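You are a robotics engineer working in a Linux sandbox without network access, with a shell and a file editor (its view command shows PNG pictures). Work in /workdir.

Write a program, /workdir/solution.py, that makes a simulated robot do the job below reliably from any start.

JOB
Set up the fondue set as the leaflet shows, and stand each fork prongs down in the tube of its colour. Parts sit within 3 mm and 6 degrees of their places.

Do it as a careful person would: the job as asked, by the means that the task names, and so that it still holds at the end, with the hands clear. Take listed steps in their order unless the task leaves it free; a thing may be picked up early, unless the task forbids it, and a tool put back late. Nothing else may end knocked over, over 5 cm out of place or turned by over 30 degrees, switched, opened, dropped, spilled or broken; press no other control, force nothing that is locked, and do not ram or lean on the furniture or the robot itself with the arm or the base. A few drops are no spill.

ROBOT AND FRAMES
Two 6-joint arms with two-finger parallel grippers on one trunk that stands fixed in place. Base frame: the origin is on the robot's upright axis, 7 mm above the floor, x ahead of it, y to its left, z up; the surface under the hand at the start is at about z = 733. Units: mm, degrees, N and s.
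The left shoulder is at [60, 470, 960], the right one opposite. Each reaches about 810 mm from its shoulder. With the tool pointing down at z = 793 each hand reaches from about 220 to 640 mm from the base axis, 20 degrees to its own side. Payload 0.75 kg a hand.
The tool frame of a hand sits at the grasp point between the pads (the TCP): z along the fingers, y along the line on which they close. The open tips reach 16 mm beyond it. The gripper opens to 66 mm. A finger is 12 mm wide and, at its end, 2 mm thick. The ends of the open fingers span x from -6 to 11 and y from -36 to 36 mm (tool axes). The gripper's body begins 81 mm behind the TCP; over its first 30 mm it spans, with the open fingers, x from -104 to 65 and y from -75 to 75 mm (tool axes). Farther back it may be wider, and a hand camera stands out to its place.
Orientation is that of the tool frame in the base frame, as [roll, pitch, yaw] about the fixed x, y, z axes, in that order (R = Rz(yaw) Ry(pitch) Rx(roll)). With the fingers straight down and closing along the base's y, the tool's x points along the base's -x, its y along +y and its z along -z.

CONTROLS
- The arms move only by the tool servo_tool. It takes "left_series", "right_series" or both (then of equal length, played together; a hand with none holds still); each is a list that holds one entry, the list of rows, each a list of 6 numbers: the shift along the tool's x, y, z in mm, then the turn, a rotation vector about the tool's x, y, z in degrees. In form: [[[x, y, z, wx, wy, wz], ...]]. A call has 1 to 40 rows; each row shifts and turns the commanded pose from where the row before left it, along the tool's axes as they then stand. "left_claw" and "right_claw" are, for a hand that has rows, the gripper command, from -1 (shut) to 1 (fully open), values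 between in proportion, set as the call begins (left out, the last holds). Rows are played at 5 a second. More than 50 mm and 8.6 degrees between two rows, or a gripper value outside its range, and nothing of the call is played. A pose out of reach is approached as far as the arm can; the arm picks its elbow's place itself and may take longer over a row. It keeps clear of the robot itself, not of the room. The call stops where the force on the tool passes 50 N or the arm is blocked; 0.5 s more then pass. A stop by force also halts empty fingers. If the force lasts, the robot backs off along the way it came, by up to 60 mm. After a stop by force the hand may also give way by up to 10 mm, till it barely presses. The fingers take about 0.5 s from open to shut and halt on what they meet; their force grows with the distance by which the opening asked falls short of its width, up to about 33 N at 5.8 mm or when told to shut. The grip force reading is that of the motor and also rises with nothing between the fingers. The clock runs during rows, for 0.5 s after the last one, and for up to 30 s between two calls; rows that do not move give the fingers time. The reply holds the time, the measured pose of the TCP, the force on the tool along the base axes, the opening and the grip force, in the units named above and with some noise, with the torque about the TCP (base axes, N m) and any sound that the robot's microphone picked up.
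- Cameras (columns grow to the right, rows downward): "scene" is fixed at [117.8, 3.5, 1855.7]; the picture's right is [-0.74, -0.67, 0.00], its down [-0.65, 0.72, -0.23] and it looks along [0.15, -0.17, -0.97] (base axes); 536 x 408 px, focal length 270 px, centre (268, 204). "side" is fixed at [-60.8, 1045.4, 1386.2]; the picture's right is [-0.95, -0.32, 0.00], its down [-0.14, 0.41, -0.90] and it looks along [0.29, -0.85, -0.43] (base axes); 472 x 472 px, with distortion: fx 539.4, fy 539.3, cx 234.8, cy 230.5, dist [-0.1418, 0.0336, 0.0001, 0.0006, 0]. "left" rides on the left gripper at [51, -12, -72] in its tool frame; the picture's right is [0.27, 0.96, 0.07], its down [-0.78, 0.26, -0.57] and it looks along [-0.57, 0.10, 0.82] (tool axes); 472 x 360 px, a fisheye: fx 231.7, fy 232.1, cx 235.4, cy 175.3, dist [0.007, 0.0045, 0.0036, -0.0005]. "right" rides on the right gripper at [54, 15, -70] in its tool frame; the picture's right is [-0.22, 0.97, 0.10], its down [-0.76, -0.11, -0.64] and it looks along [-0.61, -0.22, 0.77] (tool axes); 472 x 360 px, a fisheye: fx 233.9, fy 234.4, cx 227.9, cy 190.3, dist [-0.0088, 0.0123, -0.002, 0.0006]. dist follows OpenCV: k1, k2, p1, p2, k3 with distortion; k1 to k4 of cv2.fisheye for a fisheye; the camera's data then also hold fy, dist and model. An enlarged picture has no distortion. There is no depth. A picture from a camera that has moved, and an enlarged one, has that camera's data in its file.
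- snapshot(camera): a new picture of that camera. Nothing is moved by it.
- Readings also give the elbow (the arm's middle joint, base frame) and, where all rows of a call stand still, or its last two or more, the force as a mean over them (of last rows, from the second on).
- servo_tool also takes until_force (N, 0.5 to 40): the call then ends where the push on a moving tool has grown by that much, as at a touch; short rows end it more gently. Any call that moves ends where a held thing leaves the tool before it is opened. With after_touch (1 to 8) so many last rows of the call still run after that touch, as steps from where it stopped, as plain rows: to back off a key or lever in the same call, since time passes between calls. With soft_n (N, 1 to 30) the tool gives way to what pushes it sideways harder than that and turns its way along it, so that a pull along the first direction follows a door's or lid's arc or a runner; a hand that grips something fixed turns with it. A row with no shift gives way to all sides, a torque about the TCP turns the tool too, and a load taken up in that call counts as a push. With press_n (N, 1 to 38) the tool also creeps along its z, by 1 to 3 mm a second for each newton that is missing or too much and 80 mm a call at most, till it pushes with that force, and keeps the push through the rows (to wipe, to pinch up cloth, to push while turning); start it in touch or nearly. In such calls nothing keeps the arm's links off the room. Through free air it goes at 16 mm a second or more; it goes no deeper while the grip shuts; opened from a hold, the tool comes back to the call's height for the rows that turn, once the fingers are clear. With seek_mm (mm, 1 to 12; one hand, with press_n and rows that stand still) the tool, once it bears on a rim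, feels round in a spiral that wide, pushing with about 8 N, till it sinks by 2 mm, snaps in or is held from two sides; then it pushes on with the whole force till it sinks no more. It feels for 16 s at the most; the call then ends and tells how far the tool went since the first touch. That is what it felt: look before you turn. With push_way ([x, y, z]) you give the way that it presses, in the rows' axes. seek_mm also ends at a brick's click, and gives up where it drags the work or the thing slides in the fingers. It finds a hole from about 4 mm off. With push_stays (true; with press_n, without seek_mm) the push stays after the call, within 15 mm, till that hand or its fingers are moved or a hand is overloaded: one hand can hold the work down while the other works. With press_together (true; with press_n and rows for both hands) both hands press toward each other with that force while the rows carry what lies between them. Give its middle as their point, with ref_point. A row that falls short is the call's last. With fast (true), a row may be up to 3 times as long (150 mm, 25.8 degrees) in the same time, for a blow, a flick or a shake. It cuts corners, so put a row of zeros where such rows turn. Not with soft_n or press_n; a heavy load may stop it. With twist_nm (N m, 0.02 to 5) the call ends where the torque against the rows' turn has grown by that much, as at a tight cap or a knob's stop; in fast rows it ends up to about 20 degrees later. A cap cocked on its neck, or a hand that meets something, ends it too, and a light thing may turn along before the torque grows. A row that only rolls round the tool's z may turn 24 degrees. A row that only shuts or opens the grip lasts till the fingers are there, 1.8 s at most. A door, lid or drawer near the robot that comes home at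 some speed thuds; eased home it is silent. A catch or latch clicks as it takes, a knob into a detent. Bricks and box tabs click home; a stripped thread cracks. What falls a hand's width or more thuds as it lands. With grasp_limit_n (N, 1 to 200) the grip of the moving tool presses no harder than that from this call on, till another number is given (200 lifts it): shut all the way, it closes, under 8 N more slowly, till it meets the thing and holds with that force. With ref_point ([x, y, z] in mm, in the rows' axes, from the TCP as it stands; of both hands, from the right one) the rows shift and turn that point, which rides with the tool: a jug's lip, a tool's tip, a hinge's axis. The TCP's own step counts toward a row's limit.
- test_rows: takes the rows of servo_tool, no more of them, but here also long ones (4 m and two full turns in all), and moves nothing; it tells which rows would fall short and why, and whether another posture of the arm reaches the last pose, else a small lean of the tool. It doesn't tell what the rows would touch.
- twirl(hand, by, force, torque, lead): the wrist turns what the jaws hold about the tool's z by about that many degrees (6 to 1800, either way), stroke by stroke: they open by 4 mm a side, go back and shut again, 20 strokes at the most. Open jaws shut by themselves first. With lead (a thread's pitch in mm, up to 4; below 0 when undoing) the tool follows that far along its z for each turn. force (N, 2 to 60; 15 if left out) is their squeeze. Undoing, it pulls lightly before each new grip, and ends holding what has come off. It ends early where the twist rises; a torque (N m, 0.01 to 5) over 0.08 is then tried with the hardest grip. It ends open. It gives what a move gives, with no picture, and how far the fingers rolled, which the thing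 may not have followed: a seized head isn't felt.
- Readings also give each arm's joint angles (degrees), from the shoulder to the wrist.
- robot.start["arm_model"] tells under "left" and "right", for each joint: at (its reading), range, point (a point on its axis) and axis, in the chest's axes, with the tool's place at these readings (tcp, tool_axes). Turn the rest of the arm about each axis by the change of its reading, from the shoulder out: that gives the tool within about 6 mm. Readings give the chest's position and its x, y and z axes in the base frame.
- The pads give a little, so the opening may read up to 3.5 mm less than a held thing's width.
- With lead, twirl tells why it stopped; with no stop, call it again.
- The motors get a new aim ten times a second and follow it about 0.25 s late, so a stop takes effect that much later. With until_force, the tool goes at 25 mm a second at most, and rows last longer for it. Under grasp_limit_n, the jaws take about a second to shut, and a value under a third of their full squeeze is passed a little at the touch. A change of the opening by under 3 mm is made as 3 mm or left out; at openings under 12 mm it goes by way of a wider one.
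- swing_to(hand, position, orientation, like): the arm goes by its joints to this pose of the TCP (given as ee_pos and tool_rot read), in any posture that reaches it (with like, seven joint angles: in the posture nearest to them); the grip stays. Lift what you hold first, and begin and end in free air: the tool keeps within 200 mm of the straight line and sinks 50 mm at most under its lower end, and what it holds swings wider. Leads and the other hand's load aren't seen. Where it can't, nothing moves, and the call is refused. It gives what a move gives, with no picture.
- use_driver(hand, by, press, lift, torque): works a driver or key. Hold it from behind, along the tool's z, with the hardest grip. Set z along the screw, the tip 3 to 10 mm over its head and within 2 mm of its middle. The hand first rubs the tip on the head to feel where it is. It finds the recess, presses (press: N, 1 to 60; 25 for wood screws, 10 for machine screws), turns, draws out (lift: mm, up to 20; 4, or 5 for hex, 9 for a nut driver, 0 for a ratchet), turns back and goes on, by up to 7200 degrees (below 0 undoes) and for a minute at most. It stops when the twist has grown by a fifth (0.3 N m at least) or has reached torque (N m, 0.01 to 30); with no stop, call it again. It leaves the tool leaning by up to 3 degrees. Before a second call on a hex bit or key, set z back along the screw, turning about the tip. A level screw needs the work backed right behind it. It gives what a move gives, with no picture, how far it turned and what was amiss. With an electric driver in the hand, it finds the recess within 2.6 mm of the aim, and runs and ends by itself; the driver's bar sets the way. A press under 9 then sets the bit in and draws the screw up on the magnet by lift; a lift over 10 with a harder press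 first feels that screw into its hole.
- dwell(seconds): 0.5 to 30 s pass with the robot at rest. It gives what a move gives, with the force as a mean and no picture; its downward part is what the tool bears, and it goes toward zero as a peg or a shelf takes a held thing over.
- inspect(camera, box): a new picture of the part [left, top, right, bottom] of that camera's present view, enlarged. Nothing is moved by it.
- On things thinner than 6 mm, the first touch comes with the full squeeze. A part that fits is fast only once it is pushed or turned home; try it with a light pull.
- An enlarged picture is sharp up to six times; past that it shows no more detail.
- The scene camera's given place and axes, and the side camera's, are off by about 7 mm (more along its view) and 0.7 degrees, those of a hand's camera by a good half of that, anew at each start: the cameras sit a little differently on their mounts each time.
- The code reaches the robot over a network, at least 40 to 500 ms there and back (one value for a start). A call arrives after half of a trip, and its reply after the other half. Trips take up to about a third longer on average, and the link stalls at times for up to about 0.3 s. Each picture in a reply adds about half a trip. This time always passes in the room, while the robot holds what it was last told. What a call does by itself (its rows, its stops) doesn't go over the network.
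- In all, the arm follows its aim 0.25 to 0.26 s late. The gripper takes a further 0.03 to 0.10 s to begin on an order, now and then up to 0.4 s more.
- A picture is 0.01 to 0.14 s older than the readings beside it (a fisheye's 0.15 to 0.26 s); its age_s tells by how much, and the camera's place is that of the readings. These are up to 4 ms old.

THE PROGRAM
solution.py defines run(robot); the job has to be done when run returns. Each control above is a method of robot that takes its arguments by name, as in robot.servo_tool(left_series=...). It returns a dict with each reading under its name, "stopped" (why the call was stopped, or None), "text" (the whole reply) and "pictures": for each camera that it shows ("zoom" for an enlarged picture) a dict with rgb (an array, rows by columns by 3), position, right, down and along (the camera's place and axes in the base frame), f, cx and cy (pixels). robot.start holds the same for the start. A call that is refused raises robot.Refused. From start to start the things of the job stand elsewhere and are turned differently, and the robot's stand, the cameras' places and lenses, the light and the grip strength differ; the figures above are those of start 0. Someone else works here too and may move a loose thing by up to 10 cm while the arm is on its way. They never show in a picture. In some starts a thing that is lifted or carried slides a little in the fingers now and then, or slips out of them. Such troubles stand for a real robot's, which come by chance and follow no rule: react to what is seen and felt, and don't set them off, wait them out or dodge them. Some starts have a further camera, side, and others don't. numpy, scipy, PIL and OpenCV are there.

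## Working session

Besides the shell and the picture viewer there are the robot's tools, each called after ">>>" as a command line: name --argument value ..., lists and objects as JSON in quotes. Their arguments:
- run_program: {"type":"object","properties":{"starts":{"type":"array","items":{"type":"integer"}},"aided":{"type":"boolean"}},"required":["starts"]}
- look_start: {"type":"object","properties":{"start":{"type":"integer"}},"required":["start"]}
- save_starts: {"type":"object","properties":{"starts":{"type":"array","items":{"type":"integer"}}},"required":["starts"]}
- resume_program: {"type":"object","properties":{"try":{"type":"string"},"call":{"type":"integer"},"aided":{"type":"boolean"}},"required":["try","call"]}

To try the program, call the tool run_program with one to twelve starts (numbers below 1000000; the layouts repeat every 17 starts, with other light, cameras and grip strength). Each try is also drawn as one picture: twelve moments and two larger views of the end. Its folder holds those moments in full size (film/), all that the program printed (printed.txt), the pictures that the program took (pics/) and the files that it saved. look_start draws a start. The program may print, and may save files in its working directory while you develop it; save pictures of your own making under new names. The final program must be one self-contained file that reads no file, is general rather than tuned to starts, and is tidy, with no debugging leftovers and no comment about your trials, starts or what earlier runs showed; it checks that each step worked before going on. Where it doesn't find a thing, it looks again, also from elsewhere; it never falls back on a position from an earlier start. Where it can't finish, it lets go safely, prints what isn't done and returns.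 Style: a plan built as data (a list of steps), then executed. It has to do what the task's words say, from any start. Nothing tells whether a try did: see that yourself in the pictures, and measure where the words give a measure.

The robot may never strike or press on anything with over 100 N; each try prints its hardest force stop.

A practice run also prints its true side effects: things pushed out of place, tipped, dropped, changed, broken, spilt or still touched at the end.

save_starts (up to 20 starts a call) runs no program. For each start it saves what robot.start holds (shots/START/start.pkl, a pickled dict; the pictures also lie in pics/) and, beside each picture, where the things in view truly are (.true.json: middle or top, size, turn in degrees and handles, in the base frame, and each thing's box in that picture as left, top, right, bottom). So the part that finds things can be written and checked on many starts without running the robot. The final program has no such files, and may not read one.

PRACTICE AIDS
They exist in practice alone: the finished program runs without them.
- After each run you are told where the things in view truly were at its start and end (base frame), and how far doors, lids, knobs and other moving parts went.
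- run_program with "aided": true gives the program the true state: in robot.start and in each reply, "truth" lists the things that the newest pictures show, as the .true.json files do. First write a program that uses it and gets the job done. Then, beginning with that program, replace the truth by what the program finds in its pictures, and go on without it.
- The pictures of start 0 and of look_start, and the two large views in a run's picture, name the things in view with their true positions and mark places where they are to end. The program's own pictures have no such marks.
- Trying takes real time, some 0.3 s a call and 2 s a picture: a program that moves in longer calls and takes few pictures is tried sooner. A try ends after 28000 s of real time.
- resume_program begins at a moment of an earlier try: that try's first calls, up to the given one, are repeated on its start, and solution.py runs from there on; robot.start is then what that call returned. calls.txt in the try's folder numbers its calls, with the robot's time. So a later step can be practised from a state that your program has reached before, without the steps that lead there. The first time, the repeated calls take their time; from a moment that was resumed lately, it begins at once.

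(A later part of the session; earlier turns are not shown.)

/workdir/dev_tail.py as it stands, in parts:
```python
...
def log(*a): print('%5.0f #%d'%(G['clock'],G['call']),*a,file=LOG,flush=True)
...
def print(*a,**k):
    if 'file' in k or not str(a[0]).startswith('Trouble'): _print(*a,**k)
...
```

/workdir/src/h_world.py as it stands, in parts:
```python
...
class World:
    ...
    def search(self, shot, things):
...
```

```bash
cd /workdir && cat src/k_main.py; cat devtools.py dev_tail.py; cat show.sh lg.sh fin.sh
```

```text
# ---------------------------------------------------------------------------
# The plan, and carrying it out
# ---------------------------------------------------------------------------

TRIES = 6


def make_plan(world, tubes):
    """The steps of the leaflet. Sockets and tubes are filled from the far side to the near one."""
    def farness(place):
        return -norm((world.slab.pose @ place)[:2, 3] - world.arms[0].shoulder[:2, 3])

    seat = SEAT @ FLOOR
    cup = Step("set the burner cup in its seat", [world.cup], seat @ turn(2, -15), 6, 1)
    tin = Step("put the fuel tin in the cup", [world.tin], seat @ shift(z=4), 18, 2, (cup,), allowed=(6, 6))
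    cover = Step("put the cover on the burner", [world.cover], seat @ flat(0, 0, 22, 15), 10, 3, (cup, tin))
    legs = [Step("stand a leg in its socket", world.legs, socket @ FLOOR, 23, 4, allowed=(7, 12))
            for socket in sorted(SOCKETS, key=farness)]
    ring = Step("set the iron ring on the legs", [world.ring], seat @ shift(z=80), 9, 5, tuple(legs),
                (cup, cover), allowed=(3, 4))
    pot = Step("set the caquelon on the ring", [world.pot], seat @ shift(z=85), 7, 6, (ring,))
    forks = [Step(f"stand the {fork.name} in its tube", [fork], tubes[fork.colour] @ FLOOR, 70, 7,
                  play=3.0, allowed=(25, 20))
             for fork in sorted(world.forks, key=lambda fork: farness(tubes[fork.colour]))]
    return [cup, tin, cover, *legs, ring, pot, *forks]


def attempt(worker, action, *arguments):
    """The result of an action, or None after a trouble, from which the worker then recovers."""
    troubles = (Trouble, worker.robot.Refused, np.linalg.LinAlgError)
    try:
        return action(*arguments)
    except troubles as trouble:
        print(f"Trouble: {trouble}.")
    for remedy in (worker.recover, worker.recover, worker.recover, worker.retreat):
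        with contextlib.suppress(*troubles):
            remedy()
            break
    return None


def judge(plan):
    """A step is done if its part is in its place. One that is only just within its limits
    is done anew while tries are left and it can still be moved."""
    for step in reversed(plan):
        if step.part and step.part.seated:
            step.riders = tuple(later for later in plan if later.part and step in later.guides)
            pinned = (any(later.part and step in later.after for later in plan)
                      or bool(step.riders) and not step.part.kind.has_handle)
            step.done = pinned or step.tries == TRIES or step.passes()
        else:
            step.part, step.riders, step.done = None, (), False


def next_step(plan):
    ready = [step for step in plan
             if not step.done and step.tries < TRIES and all(other.done for other in step.guides + step.after)]
    return min(ready, key=lambda step: (step.stage, step.tries // 2), default=None)


def run(robot):
    worker = Worker(robot)
    tubes = next(filter(None, (attempt(worker, worker.prepare) for _ in range(TRIES))), None)
    if not tubes:
        print("Not done: everything, since the slab wasn't found.")
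        return
    plan = make_plan(worker.world, tubes)
    while step := next_step(plan):
        step.tries += 1
        attempt(worker, worker.install, step)
        attempt(worker, worker.look_over)
        judge(plan)
    undone = [step.text for step in plan if not step.part or step.error() > 1]
    print("Not done: " + "; ".join(undone) + "." if undone else "The fondue set is set up.")
NAMES={'slate slab':SLAB,'burner cup':CUP,'fuel paste tin':TIN,'burner cover':COVER,'iron ring':RING,'small caquelon':POT,'long fork':FORK,'leg block':BLOCK,'leaflet':LEAFLET,'wooden rest':REST,'stove leg':LEG}
CENTRE={'slab':(0,0,43.5),'burner cup':(0,-27,11),'burner cover':(0,-27,7.5),'fuel tin':(0,0,14),'iron ring':(0,0,2.5),'caquelon':(-39.3,0,33.5),'fork':(0,0,102.5),'leg block':(0,0,12.5),'wooden rest':(0,0,6),'stove leg':(0,0,44.5),'leaflet':(0,70,131)}
def versus(thing,truth):
    c=apply(thing.pose,CENTRE[thing.kind.name]); T=[t for t in truth if NAMES.get(t['name']) is thing.kind]
    if not T: return None
    t=min(T,key=lambda t:norm(c-t['centre'])); return np.r_[c-t['centre'],wrap(yaw_of(thing.pose)-t['yaw'],thing.kind.period or 1e-9) if tilt_of(thing.pose)<45 else 0]
def draw(out,world,shot,thing,colour=(0,0,255),k=1):
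    at=shot.back@thing.pose
    for u in shot.image.pixels(apply(at,Sighting(shot.image,thing.shape,world.screens(shot,thing)).edges(at,6)[0])): cv2.circle(out,tuple(np.round((u+.5)*k*8-4).astype(int).tolist()),8,colour,-1,cv2.LINE_AA,3)

# ======== dev instrumentation ========
import time, traceback, pickle, os
np.set_printoptions(precision=1,suppress=True,linewidth=200)
LOG=open('log.txt','w'); G={'truth':[], 'n':0,'clock':0,'t0':time.time(),'call':0,'shots':[]}
def log(*a): print('%5.0f #%d'%(G['clock'],G['call']),*a,file=LOG,flush=True)
def watch(n):
    w=G.get('w'); T={t['name']:t for t in G['truth']}
    for name,th in ((('burner cover',w.cover),('burner cup',w.cup),('small caquelon',w.pot),('slate slab',w.cup)) if w else ()):
        if not th.seated: G.pop(name,None)
        elif name in T:
            p=np.r_[T[name]['centre'],T[name]['yaw']]
            if name in G and np.abs(p-G[name]).sum()>0: log('SHIFT',name,p-G[name],n,'since',G[name+'#'])
            G[name]=p; G[name+'#']=G['call']
class Spy:
    def __init__(s,r): s.r=r; s.start=r.start; s.Refused=r.Refused
    def __getattr__(s,n):
        def f(**k):
            r=getattr(s.r,n)(**k); G['call']+=1; G['clock']=r.get('clock',G['clock']); G['reply']=r
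            if r.get('truth'): G['truth']=r['truth']; watch(n)
            if r.get('stopped'): log('STOPPED',*[r[s+k] for s in('left','right') if s in r['stopped'] for k in('_wrist_force','_joint angles','_opening')])
            for line in r.get('text','').split('\n'):
                if any(w in line.lower() for w in('sound','thud','click','heard')): log('SOUND',line[:150])
            return r
        return f
def wrapm(cls,name,after=None,before=None):
    old=getattr(cls,name)
    def new(*a,**k):
        if before: before(*a,**k)
        r=old(*a,**k)
        if after: after(r,*a,**k)
        return r
    setattr(cls,name,staticmethod(new) if isinstance(cls.__dict__[name],staticmethod) else new)
def sd(w,a,b): return np.sqrt(np.diag(w.belief.doubt(a,b)))
def _pre(w,shot,thing,jolt=None,news=True,margin=0): G['pre']=shot.back@thing.pose
def _meas(fit,w,shot,thing,jolt=None,news=True,margin=0):
    G["w"]=w
    if not shot.arm and jolt is None and (thing.parent is w.table or thing.parent is w.slab and fit.length>600): return
    if not hasattr(shot,'n'): G['n']+=1; shot.n=G['n']; shot.out=np.ascontiguousarray((255*(shot.image.rgb[...,::-1]/255.)**.7).astype('u1'))
    if not shot.arm:
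        mv=gap(G['pre'],shot.back@thing.pose); G.setdefault('top',[]).append('%s%s %.2f/%d%s'%(thing.name.split()[-1 if not thing.colour else 0][:4],'*'*thing.seated,fit.score,fit.length,' MOVED %.1f %.1f'%mv if sum(mv)>.01 else ''))
        draw(shot.out,w,shot,thing,(0,0,255) if fit.score>SEEN else (255,0,255)); return
    c=shift(*thing.shape.middle); d=unstep(inverse(G['pre']@c)@fit.at@c)
    log('   pic',shot.n,thing.name,'score %.2f len %d'%(fit.score,fit.length),'d',d,'' if fit.score>SEEN else 'MISS')
    if fit.length>0:
        draw(shot.out,w,shot,thing,(0,0,255) if fit.score>SEEN else (255,0,255)); cv2.imwrite('o%03d.jpg'%shot.n,shot.out,[1,85])
    if KEEP and shot.arm: G['shots'].append(dict(n=shot.n,name=thing.name,kind=thing.kind.name,pic=dict(rgb=shot.image.rgb,f=shot.image.f,cx=shot.image.centre[0]+.5,cy=shot.image.centre[1]+.5),at=shot.back@thing.pose,pre=G['pre'],score=fit.score,hand=shot.back@shot.arm.hand.pose,opening=shot.arm.opening,held=shot.arm.held is thing,table=shot.back@w.table.pose,others=[(t.kind.name,shot.back@t.pose) for t in w.others(thing)]))
KEEP=False
wrapm(World,'measure',_meas,_pre)
def true_rel(w,thing):
    """truth of a thing (nearest of its kind) relative to the true slab, next to the belief"""
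    T=G['truth']; sl=[t for t in T if t['name']=='slate slab']; c=apply(thing.pose,CENTRE[thing.kind.name]); C=[t for t in T if NAMES.get(t['name']) is thing.kind]
    if sl: G['slab']=flat(*sl[0]['centre'],sl[0]['yaw'])@shift(z=-43.5)
    if not C or 'slab' not in G: return ''
    t=min(C,key=lambda t:norm(c-t['centre'])); rel=apply(inverse(G['slab']),t['centre'])
    return 'true %s yaw %.0f tilt %s belief-true %s'%(rel,wrap(t['yaw']-yaw_of(G['slab'])),t['tilt'],apply(inverse(w.slab.pose),c)-rel)
def _look(r,w,arm,points,things,most=2):
    th=things[-1][0]; log('  ',th.name,'tilt %.1f'%tilt_of(th.pose),true_rel(w,th),*(['inhand',th.local[:3,3],'sd',sd(w,th,w.slab)[:3]] if th is arm.held and th.kind is FORK else []))
wrapm(World,'look',_look)
wrapm(World,'find',lambda r,w,sh,se,th:log('find',th.name,(th.middle,round(tilt_of(th.pose)),true_rel(w,th)) if th.located else 'NOT FOUND'))
def _srv(shot,w):
    log('survey',', '.join(G.pop('top',[])))
    if hasattr(shot,'n'): cv2.imwrite('s%03d.jpg'%shot.n,shot.out,[1,80])
wrapm(World,'survey',_srv)
def _ins(r,k,step): log('DONE',step.part.name,'error %.2f'%step.error(),unstep(inverse(step.place)@step.part.local),true_rel(k.world,step.part))
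wrapm(Worker,'install',_ins)
wrapm(Worker,'find_mount',lambda f,k,arm:log('mount',k.world.belief.mean[arm.camera.index]))
wrapm(Worker,'calibrate',lambda r,k,arm:log('calib',arm.side,'off',k.world.belief.mean[arm.offsets],'base',k.world.belief.mean[arm.base.index],'cam',k.world.belief.mean[arm.camera.index],'sd',sd(k.world,arm.hand,k.world.slab)))
wrapm(Planner,'move_for',lambda m,p,th,*a,**k:log('MOVE',th.name,m.arm.side,'cost %.1f'%m.cost,'grasp',[g is m.grasp for g in th.kind.grasps].index(True),'final' if m.spot is None else apply(m.spot,th.shape.middle),'DRAG'*bool(m.track),'real %.0f'%(time.time()-G['t0'])))
def _str(r,arm,tool,*a,**k): log('     straight err',arm.hand.pose[:3,3]-tool[:3,3],'%.1f'%gap(arm.hand.pose,tool)[1],'open',arm.opening)
wrapm(Arm,'straight',_str)
def _crp(r,arm,tool,point,*a,**k): log('     creep err',apply(arm.hand.pose,point)-apply(tool,point),'%.1f'%gap(arm.hand.pose,tool)[1],'sl',''.join('-0+'[int(round(v))+1] for v in arm.slack),'open',arm.opening)
wrapm(Arm,'creep',_crp)
wrapm(Arm,'grip',lambda r,arm,o,*a,**k:log('   grip',o,'->',arm.opening,G['reply'][arm.side+'_grip_force']))
G['moves']=[]
wrapm(Arm,'regain',None,lambda arm:log('REGAIN',arm.side,arm.friction.mean.T.ravel()))
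def _fb(arm,path,free=True): G['mv']=dict(side=arm.side,q0=arm.joints.copy(),goal=path[-1],rows=len(path),free=free,s0=arm.slack.copy())
def _fa(r,arm,path,free=True):
    fr=chain(arm.joints); lev=np.zeros(6)
    if arm.held and arm.mass: m=apply(fr[-1]@arm.held.local,arm.held.shape.middle); lev=np.array([np.cross(m-f[:3,3],UP)@f[:3,k] for f,k in zip(fr,JOINT_AXES)])
    G['moves'].append(dict(G['mv'],q=arm.joints.copy(),cmd=arm.command.copy(),slack=arm.slack.copy(),held=arm.held.kind.name if arm.held and arm.mass else '',lev=lev,F=np.r_[G['reply'][arm.side+'_wrist_force'],G['reply'][arm.side+'_moment']],call=G['call']))
wrapm(Arm,'follow',_fa,_fb)
wrapm(Worker,'travel',lambda r,k,arm,tool:log('   travel',arm.side,'err',arm.hand.pose[:3,3]-tool[:3,3],'q',np.round(arm.joints).astype(int),'open',arm.opening))
wrapm(Worker,'entered',lambda r,th,t,d:log('   entered',r,'%.1f %.1f'%(apply(th.pose-t,th.kind.sole)[:,2].max(),norm(apply(th.pose-t,d*UP)[:2]))))
wrapm(Arm,'sink',lambda r,arm,tool,point,*a:log('   sink',arm.offset(tool,point)))
wrapm(Arm,'hover',lambda r,arm,tool,point,h,*a,**k:log('   hover',h,arm.offset(tool,point)))
_init=Trouble.__init__
def dump(w,name):
    fr=[w.table,w.overhead]+w.things+[f for a in w.arms for f in(a.base,a.hand,a.camera)]; ix=lambda f:next((i for i,g in enumerate(fr) if g is f),None)
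    pickle.dump(dict(mean=w.belief.mean,cov=w.belief.covariance,frames=[(ix(f.parent),f.nominal,getattr(f,'seated',0)) for f in fr],arms=[dict(joints=a.joints,opening=a.opening,claw=a.claw,parked=a.parked,held=ix(a.held)) for a in w.arms],ground=G.get('ground')),open(name,'wb'))
wrapm(Planner,'mark_ground',lambda r,p:G.update(ground=p.ground))
def _ti(s,*a):
    log('TROUBLE',*a); _init(s,*a)
    if 'w' in G: dump(G['w'],'state%d.pkl'%G['call'])
Trouble.__init__=_ti
_run=run
def run(robot):
    pickle.dump({k:v for k,v in robot.start.items()},open('start.pkl','wb'))
    try: (experiment if 'experiment' in globals() else _run)(Spy(robot))
    except Exception: log(traceback.format_exc()); print(traceback.format_exc()[-160:])
    final(); log('END real %.0f'%(time.time()-G['t0']))
    pickle.dump(G['moves'],open('moves.pkl','wb'))
    if KEEP: pickle.dump(G['shots'],open('shots.pkl','wb'))
_print=print
def print(*a,**k):
    if 'file' in k or not str(a[0]).startswith('Trouble'): _print(*a,**k)
_mk=make_plan
def make_plan(w,t): G['plan']=_mk(w,t); return G['plan']
def final():
    w=G.get('w')
    for st in G.get('plan',[]):
        if st.part: log('FINAL',st.part.name,'tries',st.tries,'error %.2f'%st.error(),true_rel(w,st.part))
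wrapm(Planner,'hoist',lambda h,p,arm:len(h)>1 and log('HOIST',h[1][:3,3]-h[0][:3,3],'burden %.1f'%burden(arm.joints,arm.mass)))
wrapm(Arm,'ease',lambda r,arm,tool,point,*a:log('   ease',arm.offset(tool,point)))
def _mc(r,shot,fork,fit,screens):
    t=shot.image.colours(apply(fit.at,CAP[Sighting(shot.image,fork.shape,screens).in_view(fit.at,CAP)]))
    if len(t)>5 and fit.good and likeness(t,0,fork.colour).max()<.7: log('COLOUR',fork.colour,r,'%.2f'%likeness(t,0,fork.colour).max(),'score %.2f'%fit.score,len(t),chroma(np.median(t,0))*10,'hand' if shot.arm else 'top')
wrapm(World,'miscoloured',_mc)
#!/bin/bash
# show.sh RUN START FROM TO [exclude-regex] [width]
awk -v a=$3 -v b=$4 '{n=substr($2,2)+0; if(n>=a&&n<=b)print}' runs/$1_start$2/log.txt | grep -v -E "${5:-creep|hover}" | sed -E 's/^ *[0-9]+ //; s/ +/ /g; s/\[ /[/g; s/ \]/]/g; s/belief-true/b-t/; s/score //' | cut -c1-${6:-130}
#!/bin/bash
# short view of the logs of a run
for d in runs/$1_start*; do echo "== ${d##*start}: $(grep END $d/log.txt | tr -s ' ') $(grep -E 'TROUBLE|SOUND|Error|NOT FOUND' $d/log.txt | sed -E 's/^ *[0-9]+ //; s/TROUBLE (the )?//; s/ arm was stopped \(stopped in row/ stop/; s/\((left|right) hand\): (the)?//; s/\(the readings.*//; s/held thing left the tool.*/slip/; s/force on the tool.*/force/; s/ +/ /g' | cut -c1-60 | head -${2:-12} | tr '\n' ';')"; echo "   $(grep -o -E '[a-z]+\*? [0-9./]+ MOVED [0-9. ]+' $d/log.txt | awk '$4>3||/\*/{printf "%s %s/%s; ",$1,$4,$5}' | cut -c1-120) $(grep DONE $d/log.txt | sed -E 's/.*DONE (burner |fuel |stove |iron )?(...).*error ([0-9.]+).*/\2 \3/' | awk '$2>0.45{printf "%s %s ",$1,$2}') offers+$(grep -c -E 'hover (8.5|20.5|12.5|25.5|11.5|9.5|72.5)' $d/log.txt | awk '{print $1-12}')"; done
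#!/bin/bash
# true end poses against targets (aided runs)
python3 - $1 <<'P'
import sys,glob,re,numpy as np
T={'cup':((-52,-26,-16),-15),'tin':((-45,0,-9),None),'cover':((-38,-26,3),15),'ring':((-45,0,56),None),'caquelon':((-84.3,0,92),0)}
for f in sorted(glob.glob('runs/%s_start*/log.txt'%sys.argv[1]),key=lambda f:int(re.search(r'start(\d+)',f)[1])):
    out=[];n=0
    for l in open(f):
        if 'FINAL' not in l: continue
        n+=1; m=re.search(r'(\w+) tries (\d) error (\S+) true \[(.*?)\] yaw (\S+)',l)
        if m and m[1] in T:
            p,y=T[m[1]]; t=np.array(m[4].split(),float); yaw=float(m[5])
            if y is not None:
                r={'cup':(0,-27),'cover':(0,-27),'caquelon':(-39.3,0)}[m[1]]; c,s=np.cos(np.radians(yaw)),np.sin(np.radians(yaw)); d=np.hypot(t[0]-(c*r[0]-s*r[1])+45,t[1]-(s*r[0]+c*r[1]))
                out.append('%s %.1f/%.1f/%+.0f(%s)'%(m[1][:3],d,np.hypot(*(t-p)[:2]),yaw-y,m[3][1:]))
            else: out.append('%s %.1f'%(m[1][:3],np.hypot(*(t-p)[:2])))
    print(re.search(r'start(\d+)',f)[1],n,' '.join(out))
P
```

```bash
cd /workdir && ./lg.sh 045; ./fin.sh 045; grep -n "TROUBLE" runs/045_start65/log.txt | cut -c1-150
```

```text
== 53:  1616 #945 END real 1689 
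   cup* 0.2/0.9;   offers+1
== 55:  1618 #1105 END real 1681 #41 slab isn't where it was;
   rest 3.6/1.1;   offers+1
== 57:  1978 #1069 END real 1952 #66 burner cup isn't where it was;
   cup* 0.0/0.9;   offers+2
== 58:  1647 #1124 END real 1745 
   cup* 0.2/1.0;  cov 0.59  offers+0
== 59:  1827 #1102 END real 1846 
   cup* 0.0/1.2;   offers+2
== 61:  1714 #1207 END real 1843 
   cup* 0.1/1.1;  cup 0.80  offers+1
== 64:  1871 #1046 END real 1838 
   cup* 0.1/1.0;   offers+4
== 65:  2058 #1334 END real 2213 #499 stove leg doesn't go into its place;
    cov 0.54  offers+22
== 66:  1525 #1104 END real 1768 #508 SOUND heard: thud, thud;#509 SOUND heard: thud, thud, thud;#509 left stop 21 slip;#520 find blue fork NOT FOUND;#615 find blue fork NOT FOUND;#692 find blue fork NOT FOUND;#705 blue fork isn't where it was;#715 find blue fork NOT FOUND;#721 find blue fork NOT FOUND;#728 find blue fork NOT FOUND;#735 find blue fork NOT FOUND;#742 find blue fork NOT FOUND;
   cup* 0.0/0.7; red 8.1/0.2; gree 8.2/0.6;   offers+-4
== 67:  1667 #918 END real 1687 
     offers+0
== 68:  1544 #955 END real 1630 #727 yellow fork isn't where it was;
   cup* 0.0/1.0; bloc 3.2/1.6;  cov 0.54  offers+0
== 69:  1614 #1018 END real 1692 #192 burner cover isn't where it was;#490 fingers don't get down to the iron ring;
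     offers+0
53 12 cup 0.3/0.2/+0(.32) tin 0.2 cov 0.6/0.2/-1(.30) rin 0.2 caq 0.1/0.1/+0(.11)
55 12 cup 0.9/0.9/+0(.14) tin 1.0 cov 1.1/1.0/+0(.29) rin 0.1 caq 0.4/0.4/+0(.15)
57 12 cup 1.3/1.3/+0(.31) tin 1.4 cov 1.9/1.5/+1(.44) rin 0.6 caq 1.4/1.5/+1(.41)
58 12 cup 0.9/0.9/+0(.29) tin 1.7 cov 2.2/2.1/+0(.59) rin 0.9 caq 0.8/1.4/+1(.22)
59 12 cup 0.8/1.3/-2(.37) tin 0.4 cov 0.9/0.8/+0(.43) rin 0.8 caq 0.8/0.8/+0(.39)
61 12 cup 0.1/0.0/+0(.27) tin 0.0 cov 1.1/1.0/+1(.14) rin 1.4 caq 0.3/0.3/+0(.32)
64 12 cup 0.8/0.7/+0(.29) tin 1.0 cov 0.9/0.9/+0(.21) rin 0.5 caq 0.2/0.2/+0(.26)
65 12 cup 0.8/0.9/+0(.26) tin 0.6 cov 1.3/1.4/+0(.54) rin 0.3 caq 1.1/1.6/-1(.40)
66 8 cup 0.6/0.6/+0(.16) tin 1.6 cov 1.6/1.6/+0(.27) rin 0.2 caq 0.9/0.9/+0(.14)
67 12 cup 0.9/0.9/+0(.28) tin 0.8 cov 1.2/1.1/+0(.29) rin 0.8 caq 1.1/1.1/+0(.17)
68 12 cup 0.4/0.4/+0(.16) tin 1.2 cov 1.0/1.1/+0(.54) rin 1.3 caq 1.5/1.5/+0(.14)
69 12 cup 0.3/0.8/+1(.24) tin 0.2 cov 0.8/0.8/+0(.35) rin 0.2 caq 1.1/1.6/+1(.20)
698:  742 #499 TROUBLE the stove leg doesn't go into its place
```

```bash
cd /workdir && grep -E "MOVE|DONE" runs/045_start65/log.txt | cut -c1-140 | head -24; ./show.sh 045 65 335 400 'creep|pic' 150
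```

```text
  101 #56 MOVE burner cup right cost 8.3 grasp 19 final  real 147
  176 #105 DONE burner cup error 0.34 [ 0.6  0.7 -1.   0.1 -0.1  0.3] true [-51.3 -24.9  28.5] yaw -15 tilt 0 belief-true [ 0.2 -0.7 -1.5]
  191 #114 MOVE fuel tin right cost 4.7 grasp 9 final  real 239
  275 #170 DONE fuel tin error 0.10 [ 0.1 -0.5 -0.9 -0.1 -0.5 14.9] true [-45.1  -0.6  35.5] yaw -139 tilt 0 belief-true [ 0.2  0.1 -1.4]
  288 #179 MOVE burner cover right cost 10.8 grasp 14 [298.1 -55.2 747.8]  real 341
  360 #216 MOVE burner cover right cost 6.7 grasp 18 final  real 394
  459 #289 DONE burner cover error 0.54 [-1.3 -0.9 -1.1 -0.  -0.2 -0. ] true [-39.3 -26.4  46.5] yaw 15 tilt 0 belief-true [ 0.3 -0.9 -1.1]
  474 #298 MOVE stove leg right cost 15.1 grasp 21 final  real 547
  787 #525 MOVE stove leg right cost 16.6 grasp 21 final  real 921
  936 #627 DONE stove leg error 0.07 [ 0.3  0.2 -0.9 -0.   0.  15.1] true [-102.   -32.5   61.5] yaw 118 tilt 0 belief-true [ 0.1 -0.2 -0.9]
  954 #638 MOVE stove leg right cost 1.3 grasp 3 final  real 1106
 1093 #733 DONE stove leg error 0.06 [  -0.3   -0.2   -0.7    0.2    0.1 -149.9] true [-45.1  66.8  61.5] yaw 77 tilt 0 belief-true [-0.2 -0
 1106 #742 survey slab 0.71/2513, leaf 0.73/1671, caqu 0.68/1319, ring 0.83/1117, rest 0.69/674, bloc 0.67/537 MOVED 2.2 1.2, cove* 0.65/684
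 1106 #742 MOVE stove leg right cost 1.1 grasp 17 final  real 1275
 1203 #805 DONE stove leg error 0.05 [  -0.2    0.1   -0.9    0.2   -0.  -179.6] true [ 11.6 -32.1  61.5] yaw -131 tilt 0 belief-true [ 0.5 
 1219 #814 MOVE iron ring left cost 22.9 grasp 57 [ 313.7 -178.6  755.1]  real 1405
 1292 #849 MOVE iron ring right cost 5.5 grasp 19 final  real 1460
 1366 #903 DONE iron ring error 0.23 [ 0.5 -0.4 -0.7 -0.  -0.2 -0.1] true [-44.9   0.3  99.5] yaw 0 tilt 0 belief-true [ 0.4 -0.7 -0.7]
 1381 #912 MOVE caquelon right cost 5.4 grasp 316 final  real 1569
 1477 #978 DONE caquelon error 0.40 [ 1.2  0.1 -0.2 -0.2 -0.2 -1.1] true [-83.5   1.4 135.5] yaw -1 tilt 0 belief-true [ 0.3 -0.5 -0.4]
 1493 #987 MOVE red fork left cost 0.3 grasp 4 final  real 1727
 1594 #1047 DONE red fork error 0.12 [  -2.9   -0.4   -0.1    0.4    1.2 -121. ] true [111.6 -66.7 119.5] yaw -122 tilt 0 belief-true [-1.  
 1601 #1055 MOVE yellow fork left cost 3.8 grasp 4 final  real 1832
 1710 #1120 DONE yellow fork error 0.18 [ -1.4  -0.5   0.4   0.3   3.7 -19.9] true [116.4 -24.7 119.5] yaw -17 tilt 4 belief-true [0.6 0.9 0
#336 sink [2.9 1.3 22.7]
#340 hover 30 [-0.7 -0. 29.6]
#342 stove leg tilt 2.1 true [-102. -32.5 92.5] yaw 154 tilt 2 b-t [0.3 0.1 -1.2]
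#343 stove leg tilt 2.4 true [-102. -32.5 92.5] yaw 154 tilt 2 b-t [0.8 -0.2 -1.3]
#346 hover 25.5 [-0.3 0.2 25.2]
#350 sink [2.4 2.9 24.]
#354 hover 30 [-0.2 0.2 31.5]
#356 stove leg tilt 1.1 true [-103.2 -33.3 94.5] yaw 153 tilt 1 b-t [0.5 0.2 -1.5]
#357 stove leg tilt 1.1 true [-103.2 -33.3 94.5] yaw 153 tilt 1 b-t [0.4 -0.5 -1.4]
#360 hover 25.5 [0. 0.5 26.3]
#365 sink [2.4 1. 21.7]
#373 hover 30 [-0.8 -1.4 28.9]
#375 stove leg tilt 0.6 true [-101.8 -31.5 92.5] yaw 153 tilt 0 b-t [0.4 0.1 -1.9]
#376 stove leg tilt 0.5 true [-101.8 -31.5 92.5] yaw 153 tilt 0 b-t [0.3 -0.3 -1.7]
#380 hover 25.5 [0.5 -0.4 26.2]
#384 sink [3.7 3.4 24.9]
#388 hover 30 [1.3 0.1 31.4]
#390 stove leg tilt 2.6 true [-103. -32.3 94.5] yaw 151 tilt 2 b-t [0. -0. -1.2]
#392 stove leg tilt 3.6 true [-103. -32.3 94.5] yaw 151 tilt 2 b-t [0.9 -0.2 -2.1]
#396 hover 25.5 [0.2 -0. 25.7]
#400 sink [2.9 3.5 23.9]
```

```bash
cd /workdir && ./show.sh 045 65 318 350 'pic' 150; ./show.sh 045 65 560 627 'pic|creep' 150; ./show.sh 045 59 345 385 'pic' 150; grep -h "MOVE stove" runs/04[2-5]*/log.txt | awk '{print $6,$8,$10,$11}' | sort -k2 -n | tail -40 | tr '\n' ';'
```

```text
#318 stove leg tilt 1.1 true [-104.2 -33.1 112.5] yaw 159 tilt 1 b-t [-0.1 -0.8 -1.1]
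#319 creep err [1.3 3.1 4.8] 0.8 sl 0+0--0 open 10.8
#320 creep err [0.7 1.4 1.6] 0.1 sl 0+0-+0 open 10.8
#321 creep err [-0.5 0.1 0.1] 0.5 sl 000++- open 10.8
#321 hover 30 [-0.5 0.1 30.1]
#323 stove leg tilt 0.5 true [-102. -32.5 92.5] yaw 158 tilt 0 b-t [-0.2 -0.7 -1.]
#324 stove leg tilt 0.5 true [-102. -32.5 92.5] yaw 155 tilt 1 b-t [-0.4 -1. -1.1]
#325 creep err [0.6 2.4 3.] 0.4 sl 0+0--+ open 10.8
#326 creep err [1.6 0.9 1.6] 0.3 sl 0+0-+- open 10.8
#327 creep err [0.7 -0. 0.2] 0.4 sl 000++- open 10.8
#328 creep err [0.7 -0. 0.] 0.4 sl 000++- open 10.8
#329 creep err [-0.4 0.7 -0.6] 0.6 sl 000++- open 10.8
#330 creep err [-0.6 0.8 -0.1] 0.7 sl 000-++ open 10.8
#331 creep err [-1. 0.5 -0.7] 0.9 sl 000-++ open 10.8
#332 creep err [0.4 0.3 -0.1] 0.6 sl 000--+ open 10.8
#332 hover 25.5 [0.4 0.3 25.4]
#333 creep err [0.9 0.5 1.] 0.4 sl 0+0--+ open 10.8
#334 creep err [1.8 1.3 6.3] 0.1 sl 0+0--+ open 10.8
#335 creep err [2.8 1.6 8.8] 0.4 sl 0+0-0+ open 10.8
#336 sink [2.9 1.3 22.7]
#337 creep err [1.9 -1.1 0.7] 0.2 sl 0-++-- open 10.8
#338 creep err [2. -1.5 0.4] 0.4 sl +00-++ open 10.8
#339 creep err [0.7 1.9 0.4] 0.6 sl 000+-- open 10.8
#340 creep err [-0.7 -0. -0.4] 0.4 sl 000++- open 10.8
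#340 hover 30 [-0.7 -0. 29.6]
#342 stove leg tilt 2.1 true [-102. -32.5 92.5] yaw 154 tilt 2 b-t [0.3 0.1 -1.2]
#343 stove leg tilt 2.4 true [-102. -32.5 92.5] yaw 154 tilt 2 b-t [0.8 -0.2 -1.3]
#344 creep err [0.7 -0.3 1.] 0.3 sl 00+--+ open 10.8
#345 creep err [-0.7 -0.3 -1.9] 0.4 sl 000+-- open 10.8
#346 creep err [-0.3 0.2 0.5] 0.3 sl 000--+ open 10.8
#346 hover 25.5 [-0.3 0.2 25.2]
#347 creep err [0.8 1.2 2.6] 0.4 sl 0+0--+ open 10.8
#348 creep err [0.8 1.4 5.5] 0.4 sl 0+0-0+ open 10.8
#349 creep err [1.9 2.3 8.4] 0.8 sl 0+0--+ open 10.5
#350 sink [2.4 2.9 24.]
#564 hover 30 [1.4 -0.4 28.9]
#566 stove leg tilt 2.1 true [-103.9 -32.1 91.5] yaw 120 tilt 2 b-t [-0.1 0.4 -0.8]
#567 stove leg tilt 1.5 true [-103.9 -32.1 91.5] yaw 120 tilt 2 b-t [-0.3 -0.2 -0.8]
#569 hover 25.5 [0.2 0.6 24.6]
#573 sink [3. 1.8 21.5]
#576 hover 30 [-0.8 -0.2 29.1]
#578 stove leg tilt 2.8 true [-102. -32.5 92.5] yaw 119 tilt 3 b-t [0.6 -0.1 -1.1]
#579 stove leg tilt 2.4 true [-102. -32.5 92.5] yaw 119 tilt 3 b-t [0.6 -0.3 -1.1]
#581 hover 25.5 [0.3 0.1 25.8]
#585 sink [2.5 1.2 21.9]
#589 hover 30 [0.4 -0.2 30.7]
#591 stove leg tilt 1.4 true [-103. -32.3 93.5] yaw 117 tilt 1 b-t [0.1 0.3 -1.2]
#593 stove leg tilt 2.9 true [-103. -32.3 93.5] yaw 117 tilt 1 b-t [1.1 0. -2.2]
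#596 hover 25.5 [-0.3 0.5 25.9]
#600 sink [2.5 2.1 22.6]
#604 hover 30 [0.1 0.2 29.]
#606 stove leg tilt 1.8 true [-104.2 -33.1 92.5] yaw 118 tilt 2 b-t [-0.2 -0.5 -1.1]
#608 stove leg tilt 1.9 true [-104.2 -33.1 92.5] yaw 118 tilt 2 b-t [-0.4 -1.2 -1.7]
#609 hover 25.5 [0.7 -0. 26.]
#616 sink [0.6 1.5 5.4]
#618 stove leg tilt 1.0 true [-102. -32.5 68.5] yaw 117 tilt 1 b-t [-0.4 -0.6 -1.4]
#620 stove leg tilt 1.3 true [-102. -32.5 68.5] yaw 117 tilt 1 b-t [-0.5 -1. -1.3]
#620 entered True 5.8 1.0
#622 hover 2 [0.3 -0.3 0.8]
#622 sink [0.3 -0.3 0.8]
#623 grip 22.5 -> 22.6 0.2
#624 straight err [1.7 0.2 3.3] 0.4 open 22.6
#626 stove leg tilt 0.3 true [-102. -32.5 61.5] yaw 118 tilt 0 b-t [0.3 -1. -0.5]
#627 stove leg tilt 0.2 true [-102. -32.5 61.5] yaw 118 tilt 0 b-t [0.1 -0.2 -0.9]
#627 DONE stove leg error 0.07 [0.3 0.2 -0.9 -0. 0. 15.1] true [-102. -32.5 61.5] yaw 118 tilt 0 b-t [0.1 -0.2 -0.9]
#346 travel right err [1. -1. -1.7] q [57 47 68 -57 34 -107] open 10.5
#347 travel left err [-1.2 -1. -0.1] q [-20 19 107 -72 47 -10] open 66.0
#349 slab tilt 0.1 true [0. 0. 43.5] yaw 0 tilt 0 b-t [0. -0. 0.]
#350 stove leg tilt 0.6 true [-100.1 -33.7 108.5] yaw 145 tilt 1 b-t [0. 1.2 -1.5]
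#351 stove leg tilt 0.6 true [-100.1 -33.7 108.5] yaw 145 tilt 1 b-t [-0.2 0.7 -0.8]
#352 creep err [0.6 -1.1 -1.] 0.5 sl 0+0--+ open 10.5
#352 hover 30 [0.6 -1.1 31.4]
#354 stove leg tilt 0.9 true [-101. -32.6 93.5] yaw 145 tilt 0 b-t [-0.1 0.6 -0.7]
#355 stove leg tilt 0.7 true [-101. -32.6 93.5] yaw 145 tilt 0 b-t [-0.1 0.5 -0.4]
#356 creep err [1.3 -1.4 -1.8] 0.8 sl 0+0--+ open 10.5
#357 creep err [1. 0.8 1.] 0.7 sl 0-0+-- open 10.5
#358 creep err [1.4 -0.1 -0.5] 0.8 sl 000++0 open 10.5
#359 creep err [2.1 0.6 1.1] 0.7 sl 000+-- open 10.5
#360 creep err [1.6 -0.9 1.2] 1.1 sl 000++- open 10.5
#361 creep err [1.5 -1.6 -0.4] 1.4 sl 000+-- open 10.5
#362 creep err [2.8 -0.8 0.7] 1.3 sl 000+-- open 10.5
#363 creep err [3. -0.2 0.8] 1.6 sl 000+-- open 10.5
#363 hover 25.5 [3. -0.2 26.3]
#364 creep err [0.5 -0.1 -0.3] 1.2 sl ++0-++ open 10.5
#365 creep err [1.8 1. 6.5] 0.8 sl 0+0--+ open 10.5
#366 SHIFT burner cover [1. -3. 0. 6.] servo_tool since 365
#366 SHIFT burner cup [-1. 0. 0. -1.] servo_tool since 365
#366 creep err [3.5 1.5 8.9] 0.6 sl 0+0--+ open 10.5
#367 sink [4.3 2.6 24.2]
#368 creep err [3.3 -0.9 1.9] 0.5 sl 0-+--+ open 10.5
#369 creep err [2.1 0.3 1.5] 0.3 sl ++0-++ open 10.5
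#370 creep err [0.7 -0.2 0.5] 0.3 sl 000+0- open 10.5
#370 hover 30 [0.7 -0.2 30.5]
#372 stove leg tilt 1.8 true [-101.1 -33.6 93.5] yaw 147 tilt 2 b-t [-0.3 0.9 -1.4]
#373 stove leg tilt 1.9 true [-101.1 -33.6 93.5] yaw 147 tilt 2 b-t [-0.3 0.7 -1.4]
#374 creep err [-0.6 0.4 0.8] 0.8 sl ++0-++ open 10.5
#374 hover 25.5 [-0.6 0.4 26.3]
#375 creep err [-0.1 -0.4 -2.4] 0.9 sl 0+0--+ open 10.5
#376 creep err [0.9 0.1 -0.1] 0.8 sl 0+0--+ open 10.5
#377 creep err [0.6 -1. -2.5] 1.0 sl 0+0--+ open 10.5
#377 sink [0.6 -1. 3.3]
#379 stove leg tilt 0.7 true [-102.1 -33.5 65.5] yaw 146 tilt 1 b-t [0.5 0.9 -1.]
#380 stove leg tilt 0.8 true [-102.1 -33.5 65.5] yaw 146 tilt 1 b-t [0.5 0.5 -1.]
#380 entered True 3.1 0.8
#380 hover 2 [-0.3 -1. 3.]
#381 creep err [0.4 0. -0.9] 0.6 sl 0+0--+ open 10.5
#381 sink [0.4 0. -0.5]
#382 grip 22.5 -> 22.6 0.0
#383 straight err [-0.3 -0.9 -0.9] 0.3 open 22.6
#385 stove leg tilt 0.1 true [-102.1 -33.5 62.5] yaw 146 tilt 0 b-t [-0.9 0.5 -1.1]
right 1.1 7 final;right 1.2 13 final;right 1.3 3 final;right 1.9 8 final;right 2.0 2 final;right 2.2 18 final;right 2.2 2 final;right 2.2 8 final;right 2.3 8 final;right 2.7 7 final;right 3.2 17 final;right 3.6 8 final;right 3.8 18 final;right 3.9 19 final;right 4.7 4 [332.8;right 4.8 9 final;right 5.1 2 final;right 5.2 18 final;right 6.1 8 final;right 6.3 8 final;right 6.5 18 final;left 6.9 26 final;left 7.0 26 final;right 7.2 19 final;right 7.3 8 final;right 7.6 19 final;right 8.8 21 final;right 9.2 11 final;right 9.6 8 final;right 9.7 8 final;right 9.8 11 final;right 10.8 18 final;right 11.2 14 [398.9;right 11.2 5 [398.9;right 13.1 21 final;right 13.1 21 final;right 14.3 21 final;right 15.1 21 final;right 16.6 21 final;right 19.8 26 final;
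```

```bash
cd /workdir && grep "MOVE stove" runs/045_start59/log.txt; ./show.sh 045 59 348 356 'creep|true' 100;  ./show.sh 045 65 314 325 'creep|true' 100; cat montage.py; cat rawpic.py; ls runs/045_start65 | head -20; ls runs/045_start65/film; ls runs/045_start65/pics | wc -l
```

```text
  478 #284 MOVE stove leg right cost 9.7 grasp 8 final  real 519
  557 #331 MOVE stove leg right cost 2.3 grasp 8 final  real 591
  764 #457 MOVE stove leg right cost 0.3 grasp 4 final  real 806
#349 pic 88 slab 0.58 len 1900 d [0.3 -0. -0.2 -0.1 -0. 0.] 
#350 pic 89 slab 0.58 len 1626 d [-0. 0. 0. -0. -0. -0.] 
#350 pic 89 stove leg 0.54 len 141 d [0.2 0.8 -0. 0.4 -0.1 -0.] 
#351 pic 90 slab 0.68 len 65 d [0.8 0.1 0.2 0.1 -0.1 -0.1] 
#351 pic 90 stove leg 0.68 len 67 d [-0. 0. 0. 0.1 0. -0.] 
#352 hover 30 [0.6 -1.1 31.4]
#354 pic 91 slab 0.56 len 1332 d [-0. 0. 0. 0. -0. -0.] 
#354 pic 91 stove leg 0.54 len 138 d [-0.1 0.6 -0.4 0.8 0.1 -0.7] 
#355 pic 92 slab 0.69 len 87 d [0. 0.2 0.2 0.1 -0. -0.] 
#355 pic 92 stove leg 0.70 len 67 d [0.1 -0.3 0.1 -0.4 -0.1 0.5] 
#314 travel left err [-0.8 -0.8 1.2] q [-13 44 78 -83 61 -3] open 66.0
#316 pic 84 slab 0.69 len 1428 d [-0.4 -0.5 -0.2 -0.1 -0. 0.] 
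#317 pic 85 slab 0.72 len 980 d [-0. -0.1 0.1 0. -0. 0.] 
#317 pic 85 stove leg 0.80 len 179 d [-0.2 0.9 0.2 1.1 0.2 -1.2] 
#318 pic 86 slab 0.69 len 77 d [0.4 0.3 0. 0.1 -0.1 -0.] 
#318 pic 86 stove leg 0.67 len 85 d [-0. -0.6 0. -1.1 0. 0.9] 
#321 hover 30 [-0.5 0.1 30.1]
#323 pic 87 slab 0.69 len 858 d [-0. -0. 0.1 0. 0. 0.] 
#323 pic 87 stove leg 0.77 len 173 d [-0.2 0.2 -0. 0.1 -0. 0.] 
#324 pic 88 slab 0.72 len 71 d [-0.2 0.1 -0.1 0. 0. -0.] 
#324 pic 88 stove leg 0.70 len 84 d [-0.1 -0.2 -0.3 -0.2 -0.3 0.3] 
import sys, cv2, numpy as np
def montage(files, out, cols=3, w=536):
    ims=[]
    for f in files:
        im=cv2.imread(f) if isinstance(f,str) else f
        s=w/im.shape[1]
        im=cv2.resize(im,None,fx=s,fy=s,interpolation=cv2.INTER_CUBIC if s>1 else cv2.INTER_AREA)
        if isinstance(f,str): cv2.putText(im,'/'.join(f.split('/')[-3:]).replace('/pics','')[-34:],(3,14),0,0.45,(0,255,255),1)
        ims.append(im)
    h=max(i.shape[0] for i in ims)
    rows=(len(ims)+cols-1)//cols
    M=np.zeros((rows*h,cols*w,3),np.uint8)
    for k,i in enumerate(ims):
        r,c=divmod(k,cols); M[r*h:r*h+i.shape[0],c*w:c*w+i.shape[1]]=i[:,:w]
    cv2.imwrite(out,M)
if __name__=='__main__':
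    montage(sys.argv[4:], sys.argv[1], int(sys.argv[2]), int(sys.argv[3]))
import cv2,glob,numpy as np,json,functools
@functools.lru_cache(None)
def thumbs(d):
    out={}
    for f in glob.glob(d+'/pics/*_zoom.png'):
        i=cv2.imread(f)
        out[f]=cv2.resize((255*(i/255.)**.7).astype('f4'),(16,16),interpolation=cv2.INTER_AREA)
    return out
def raw(d,n):
    o=cv2.resize(cv2.imread(d+'/o%03d.jpg'%n).astype('f4'),(16,16),interpolation=cv2.INTER_AREA); T=thumbs(d)
    f=min(T,key=lambda f:np.abs(T[f]-o).mean()); p=json.load(open(f[:-4]+'.json')); p['rgb']=cv2.imread(f)[...,::-1].copy(); p['file']=f
    return p
calls.txt
film
film.png
log.txt
moves.pkl
o001.jpg
o002.jpg
o003.jpg
o004.jpg
o005.jpg
o006.jpg
o008.jpg
o009.jpg
o010.jpg
o011.jpg
o012.jpg
o013.jpg
o014.jpg
o015.jpg
o016.jpg
00_0s.png
01_88s.png
02_146s.png
03_282s.png
04_422s.png
05_687s.png
06_830s.png
07_1106s.png
08_1360s.png
09_1685s.png
10_1898s.png
11_2060s.png
894
```

```bash
cd /workdir && python3 montage.py m.png 2 560 runs/045_start59/o088.jpg runs/045_start59/o091.jpg runs/045_start65/o084.jpg runs/045_start65/o087.jpg
```

```text
(no output)
```

View /workdir/m.png

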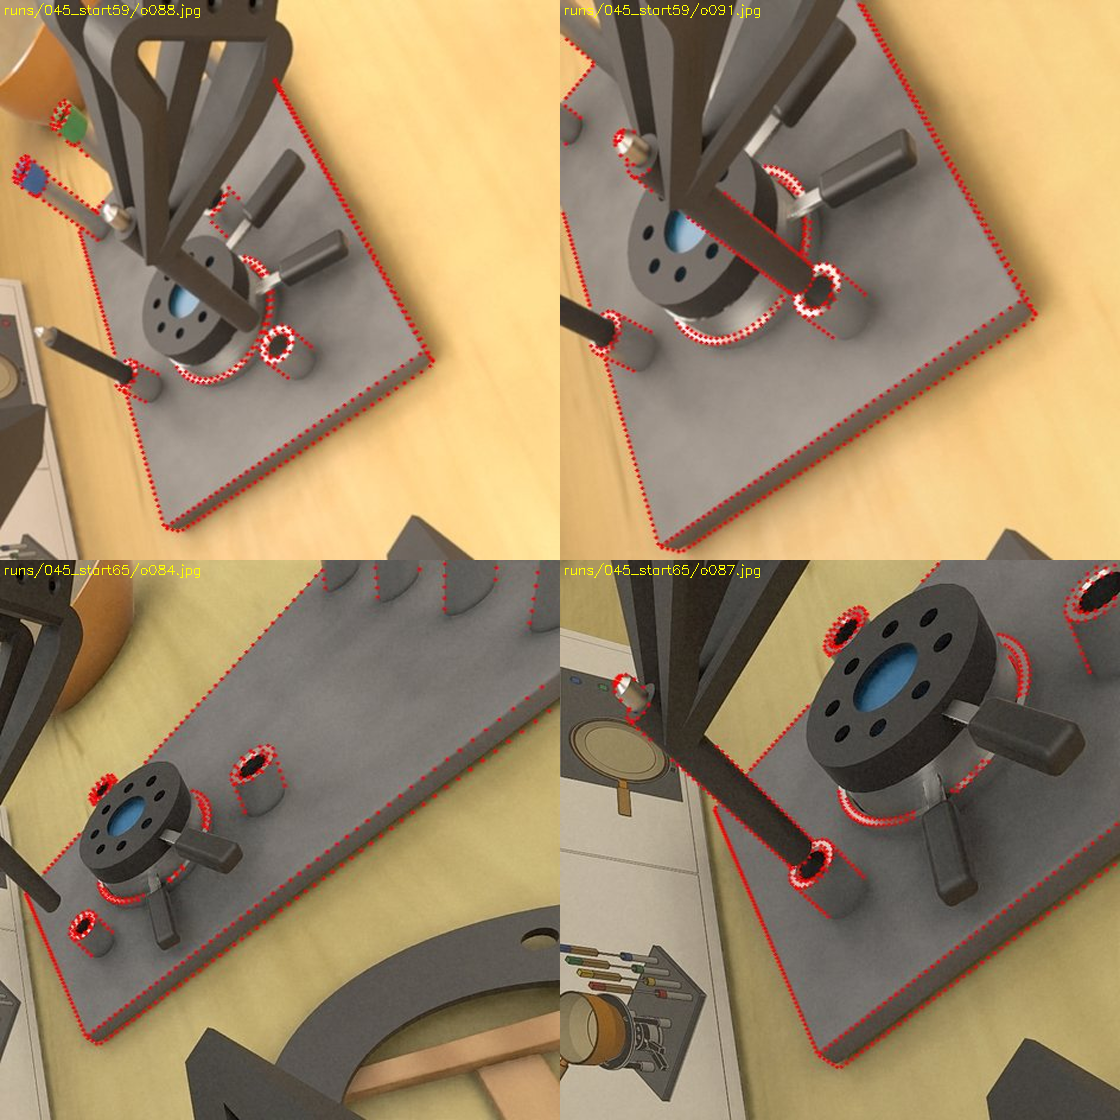

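```bash
cd /workdir && cat > t_lo.py <<'E'
import glob,re,sys,collections
C=collections.Counter(); rows=[]
for f in sorted(sum((glob.glob('runs/%s_start*/log.txt'%r) for r in sys.argv[1:]),[])):
    cur=None
    for l in open(f):
        m=re.search(r'MOVE stove leg (\w+) cost (\S+) grasp (\d+) final',l)
        if m: cur=[f[5:-8],float(m[2]),int(m[3]),0,None]; rows.append(cur)
        elif 'MOVE ' in l: cur=None
        elif cur and 'hover 25.5' in l: cur[3]+=1
        elif cur and 'travel right' in l and not cur[3]: cur[4]=re.search(r'q (\[.*?\])',l)[1]
print(collections.Counter(r[3] for r in rows))
for r in rows:
    if r[3]>2: print(*r)
E
python3 t_lo.py '03[6-9]' '04[0-5]'; for s in 53 55 57 58 59 61 64 65 66 67 68 69; do echo -n "$s: "; grep -E "SHIFT|MOVE " runs/045_start$s/log.txt | awk '/MOVE /{m=$5} /SHIFT/{gsub(/\. /," ");gsub(/\.\]/,"]");gsub(/ +/," "); printf "%s:%s %s %s %s %s %s; ", m,$2,$5,$6,$7,$8,$9}' | cut -c1-400; echo; done
```

```text
Counter({1: 128, 2: 18, 0: 6, 3: 6, 5: 4, 12: 1})
038_start41 7.5 9 3 [ 45  51  67 -93  27 -76]
038_start45 20.4 26 3 [ 37  55  52 -15  16  19]
041_start47 5.2 18 3 [  39   50   61  -44   26 -126]
041_start47 3.6 18 5 [  51   51   60  -52   34 -111]
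042_start52 6.1 8 3 [ 34  50  61  42  27 130]
045_start57 6.9 26 3 [ 68  43  80 -78  59   0]
045_start64 5.2 18 5 [  39   50   61  -43   26 -126]
045_start65 15.1 21 12 [  42   56   52  -34   23 -133]
045_start65 16.6 21 5 [  42   55   52  -35   23 -133]
045_start65 1.3 3 5 [31 45 59  8 47 -9]
045_start65 1.1 17 3 [  51   43   69  -36   43 -113]
53: tin:#148 cup [-1 0 0 0]; leg:#318 cover [ 0 0 0; 

55: cover:#259 cup [ 0 -1 0; 

57: leg:#380 cover [0 1 0 0]; leg:#380 slab [-1 0 0 0]; 

58: leg:#329 cover [1 1 0 1]; leg:#329 cup [1 1 0 0]; leg:#329 slab [2 1 0 0]; leg:#386 cover [ 0 0 0; leg:#386 cup [1 0 0 0]; leg:#387 cover [1 0 0 0]; leg:#387 cup [0 1 0 0]; leg:#387 slab [ 1 1 0; leg:#395 cover [0 1 0 0]; leg:#395 cup [1 0 0 0]; leg:#456 cover [1 0 0 0]; 

59: tin:#188 cup [1 0 0 0]; tin:#190 cup [ 0 -1 0; tin:#195 cup [0 1 0 0]; leg:#366 cover [ 1 -3 0; leg:#366 cup [-1 0 0 -1]; cover:#412 cover [ 0 -1 0; 

61: cup:#149 cup [ 0 -1 0; cover:#301 cup [1 0 0 0]; leg:#361 cover [-2 -1 0 0]; leg:#361 cup [-1 -1 0 0]; leg:#361 slab [-1 0 0 0]; leg:#362 cover [1 1 0 0]; leg:#362 cup [1 1 0 0]; leg:#362 slab [1 0 0 0]; leg:#363 cover [ 0 -1 0; leg:#363 cup [-1 -1 0 0]; leg:#363 slab [-1 0 0 0]; leg:#369 cover [-1 -2 0 0]; leg:#369 cup [-1 -2 0 0]; leg:#369 slab [-1 -3 0 -1]; leg:#370 cover [-2 0 0 0]; leg:#370 c

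64: tin:#156 cup [1 0 0 0]; leg:#392 slab [1 0 0 0]; leg:#397 cover [1 0 0 0]; leg:#398 cup [1 0 0 0]; fork:#738 caquelon [0 0 0 1]; 

65: tin:#154 cup [0 1 0 0]; tin:#159 cup [1 1 0 0]; tin:#160 cup [0 0 0 1]; cover:#258 cup [ 0 0 0; cover:#277 cup [-1 0 0 0]; 

66: tin:#146 cup [ 0 0 0; cover:#244 cup [0 0 0 1]; leg:#316 cover [ 1 1 0; leg:#316 cup [ 1 0 0; 

67: leg:#290 cup [1 1 0 0]; leg:#290 slab [1 1 0 0]; leg:#291 cup [-1 0 0 0]; leg:#294 slab [-1 0 0 0]; leg:#346 cover [1 1 0 0]; leg:#346 cup [2 0 0 0]; leg:#346 slab [1 1 0 0]; leg:#347 cover [-1 -1 0 0]; leg:#347 cup [-2 -1 0 0]; leg:#347 slab [-1 -1 0 0]; leg:#348 cover [-1 0 0 0]; leg:#348 cup [-1 0 0 0]; leg:#348 slab [ 0 -1 0; leg:#403 cup [1 1 0 0]; leg:#403 slab [0 1 0 0]; 

68: tin:#164 cup [1 0 0 0]; cover:#239 cup [-1 0 0 0]; cover:#247 cup [-1 -1 0 0]; cover:#252 cup [1 0 0 0]; leg:#311 cover [1 1 0 0]; leg:#311 cup [1 1 0 0]; leg:#311 slab [0 1 0 0]; leg:#368 slab [1 0 0 0]; leg:#369 cover [1 1 0 0]; leg:#369 cup [ 1 1 0; leg:#369 slab [1 1 0 0]; fork:#788 slab [ 0 -1 0; fork:#794 cover [ 0 0 0; fork:#925 slab [ 0 0 0; 

69: tin:#160 cup [ 0 -1 0; tin:#161 cup [ 0 -1 0; tin:#162 cup [0 1 0 0]; leg:#359 cup [-1 -1 0 0]; leg:#368 cover [-1 -1 0 0]; leg:#368 cup [-1 -1 0 1]; leg:#368 slab [-1 -1 0 0]; 
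```

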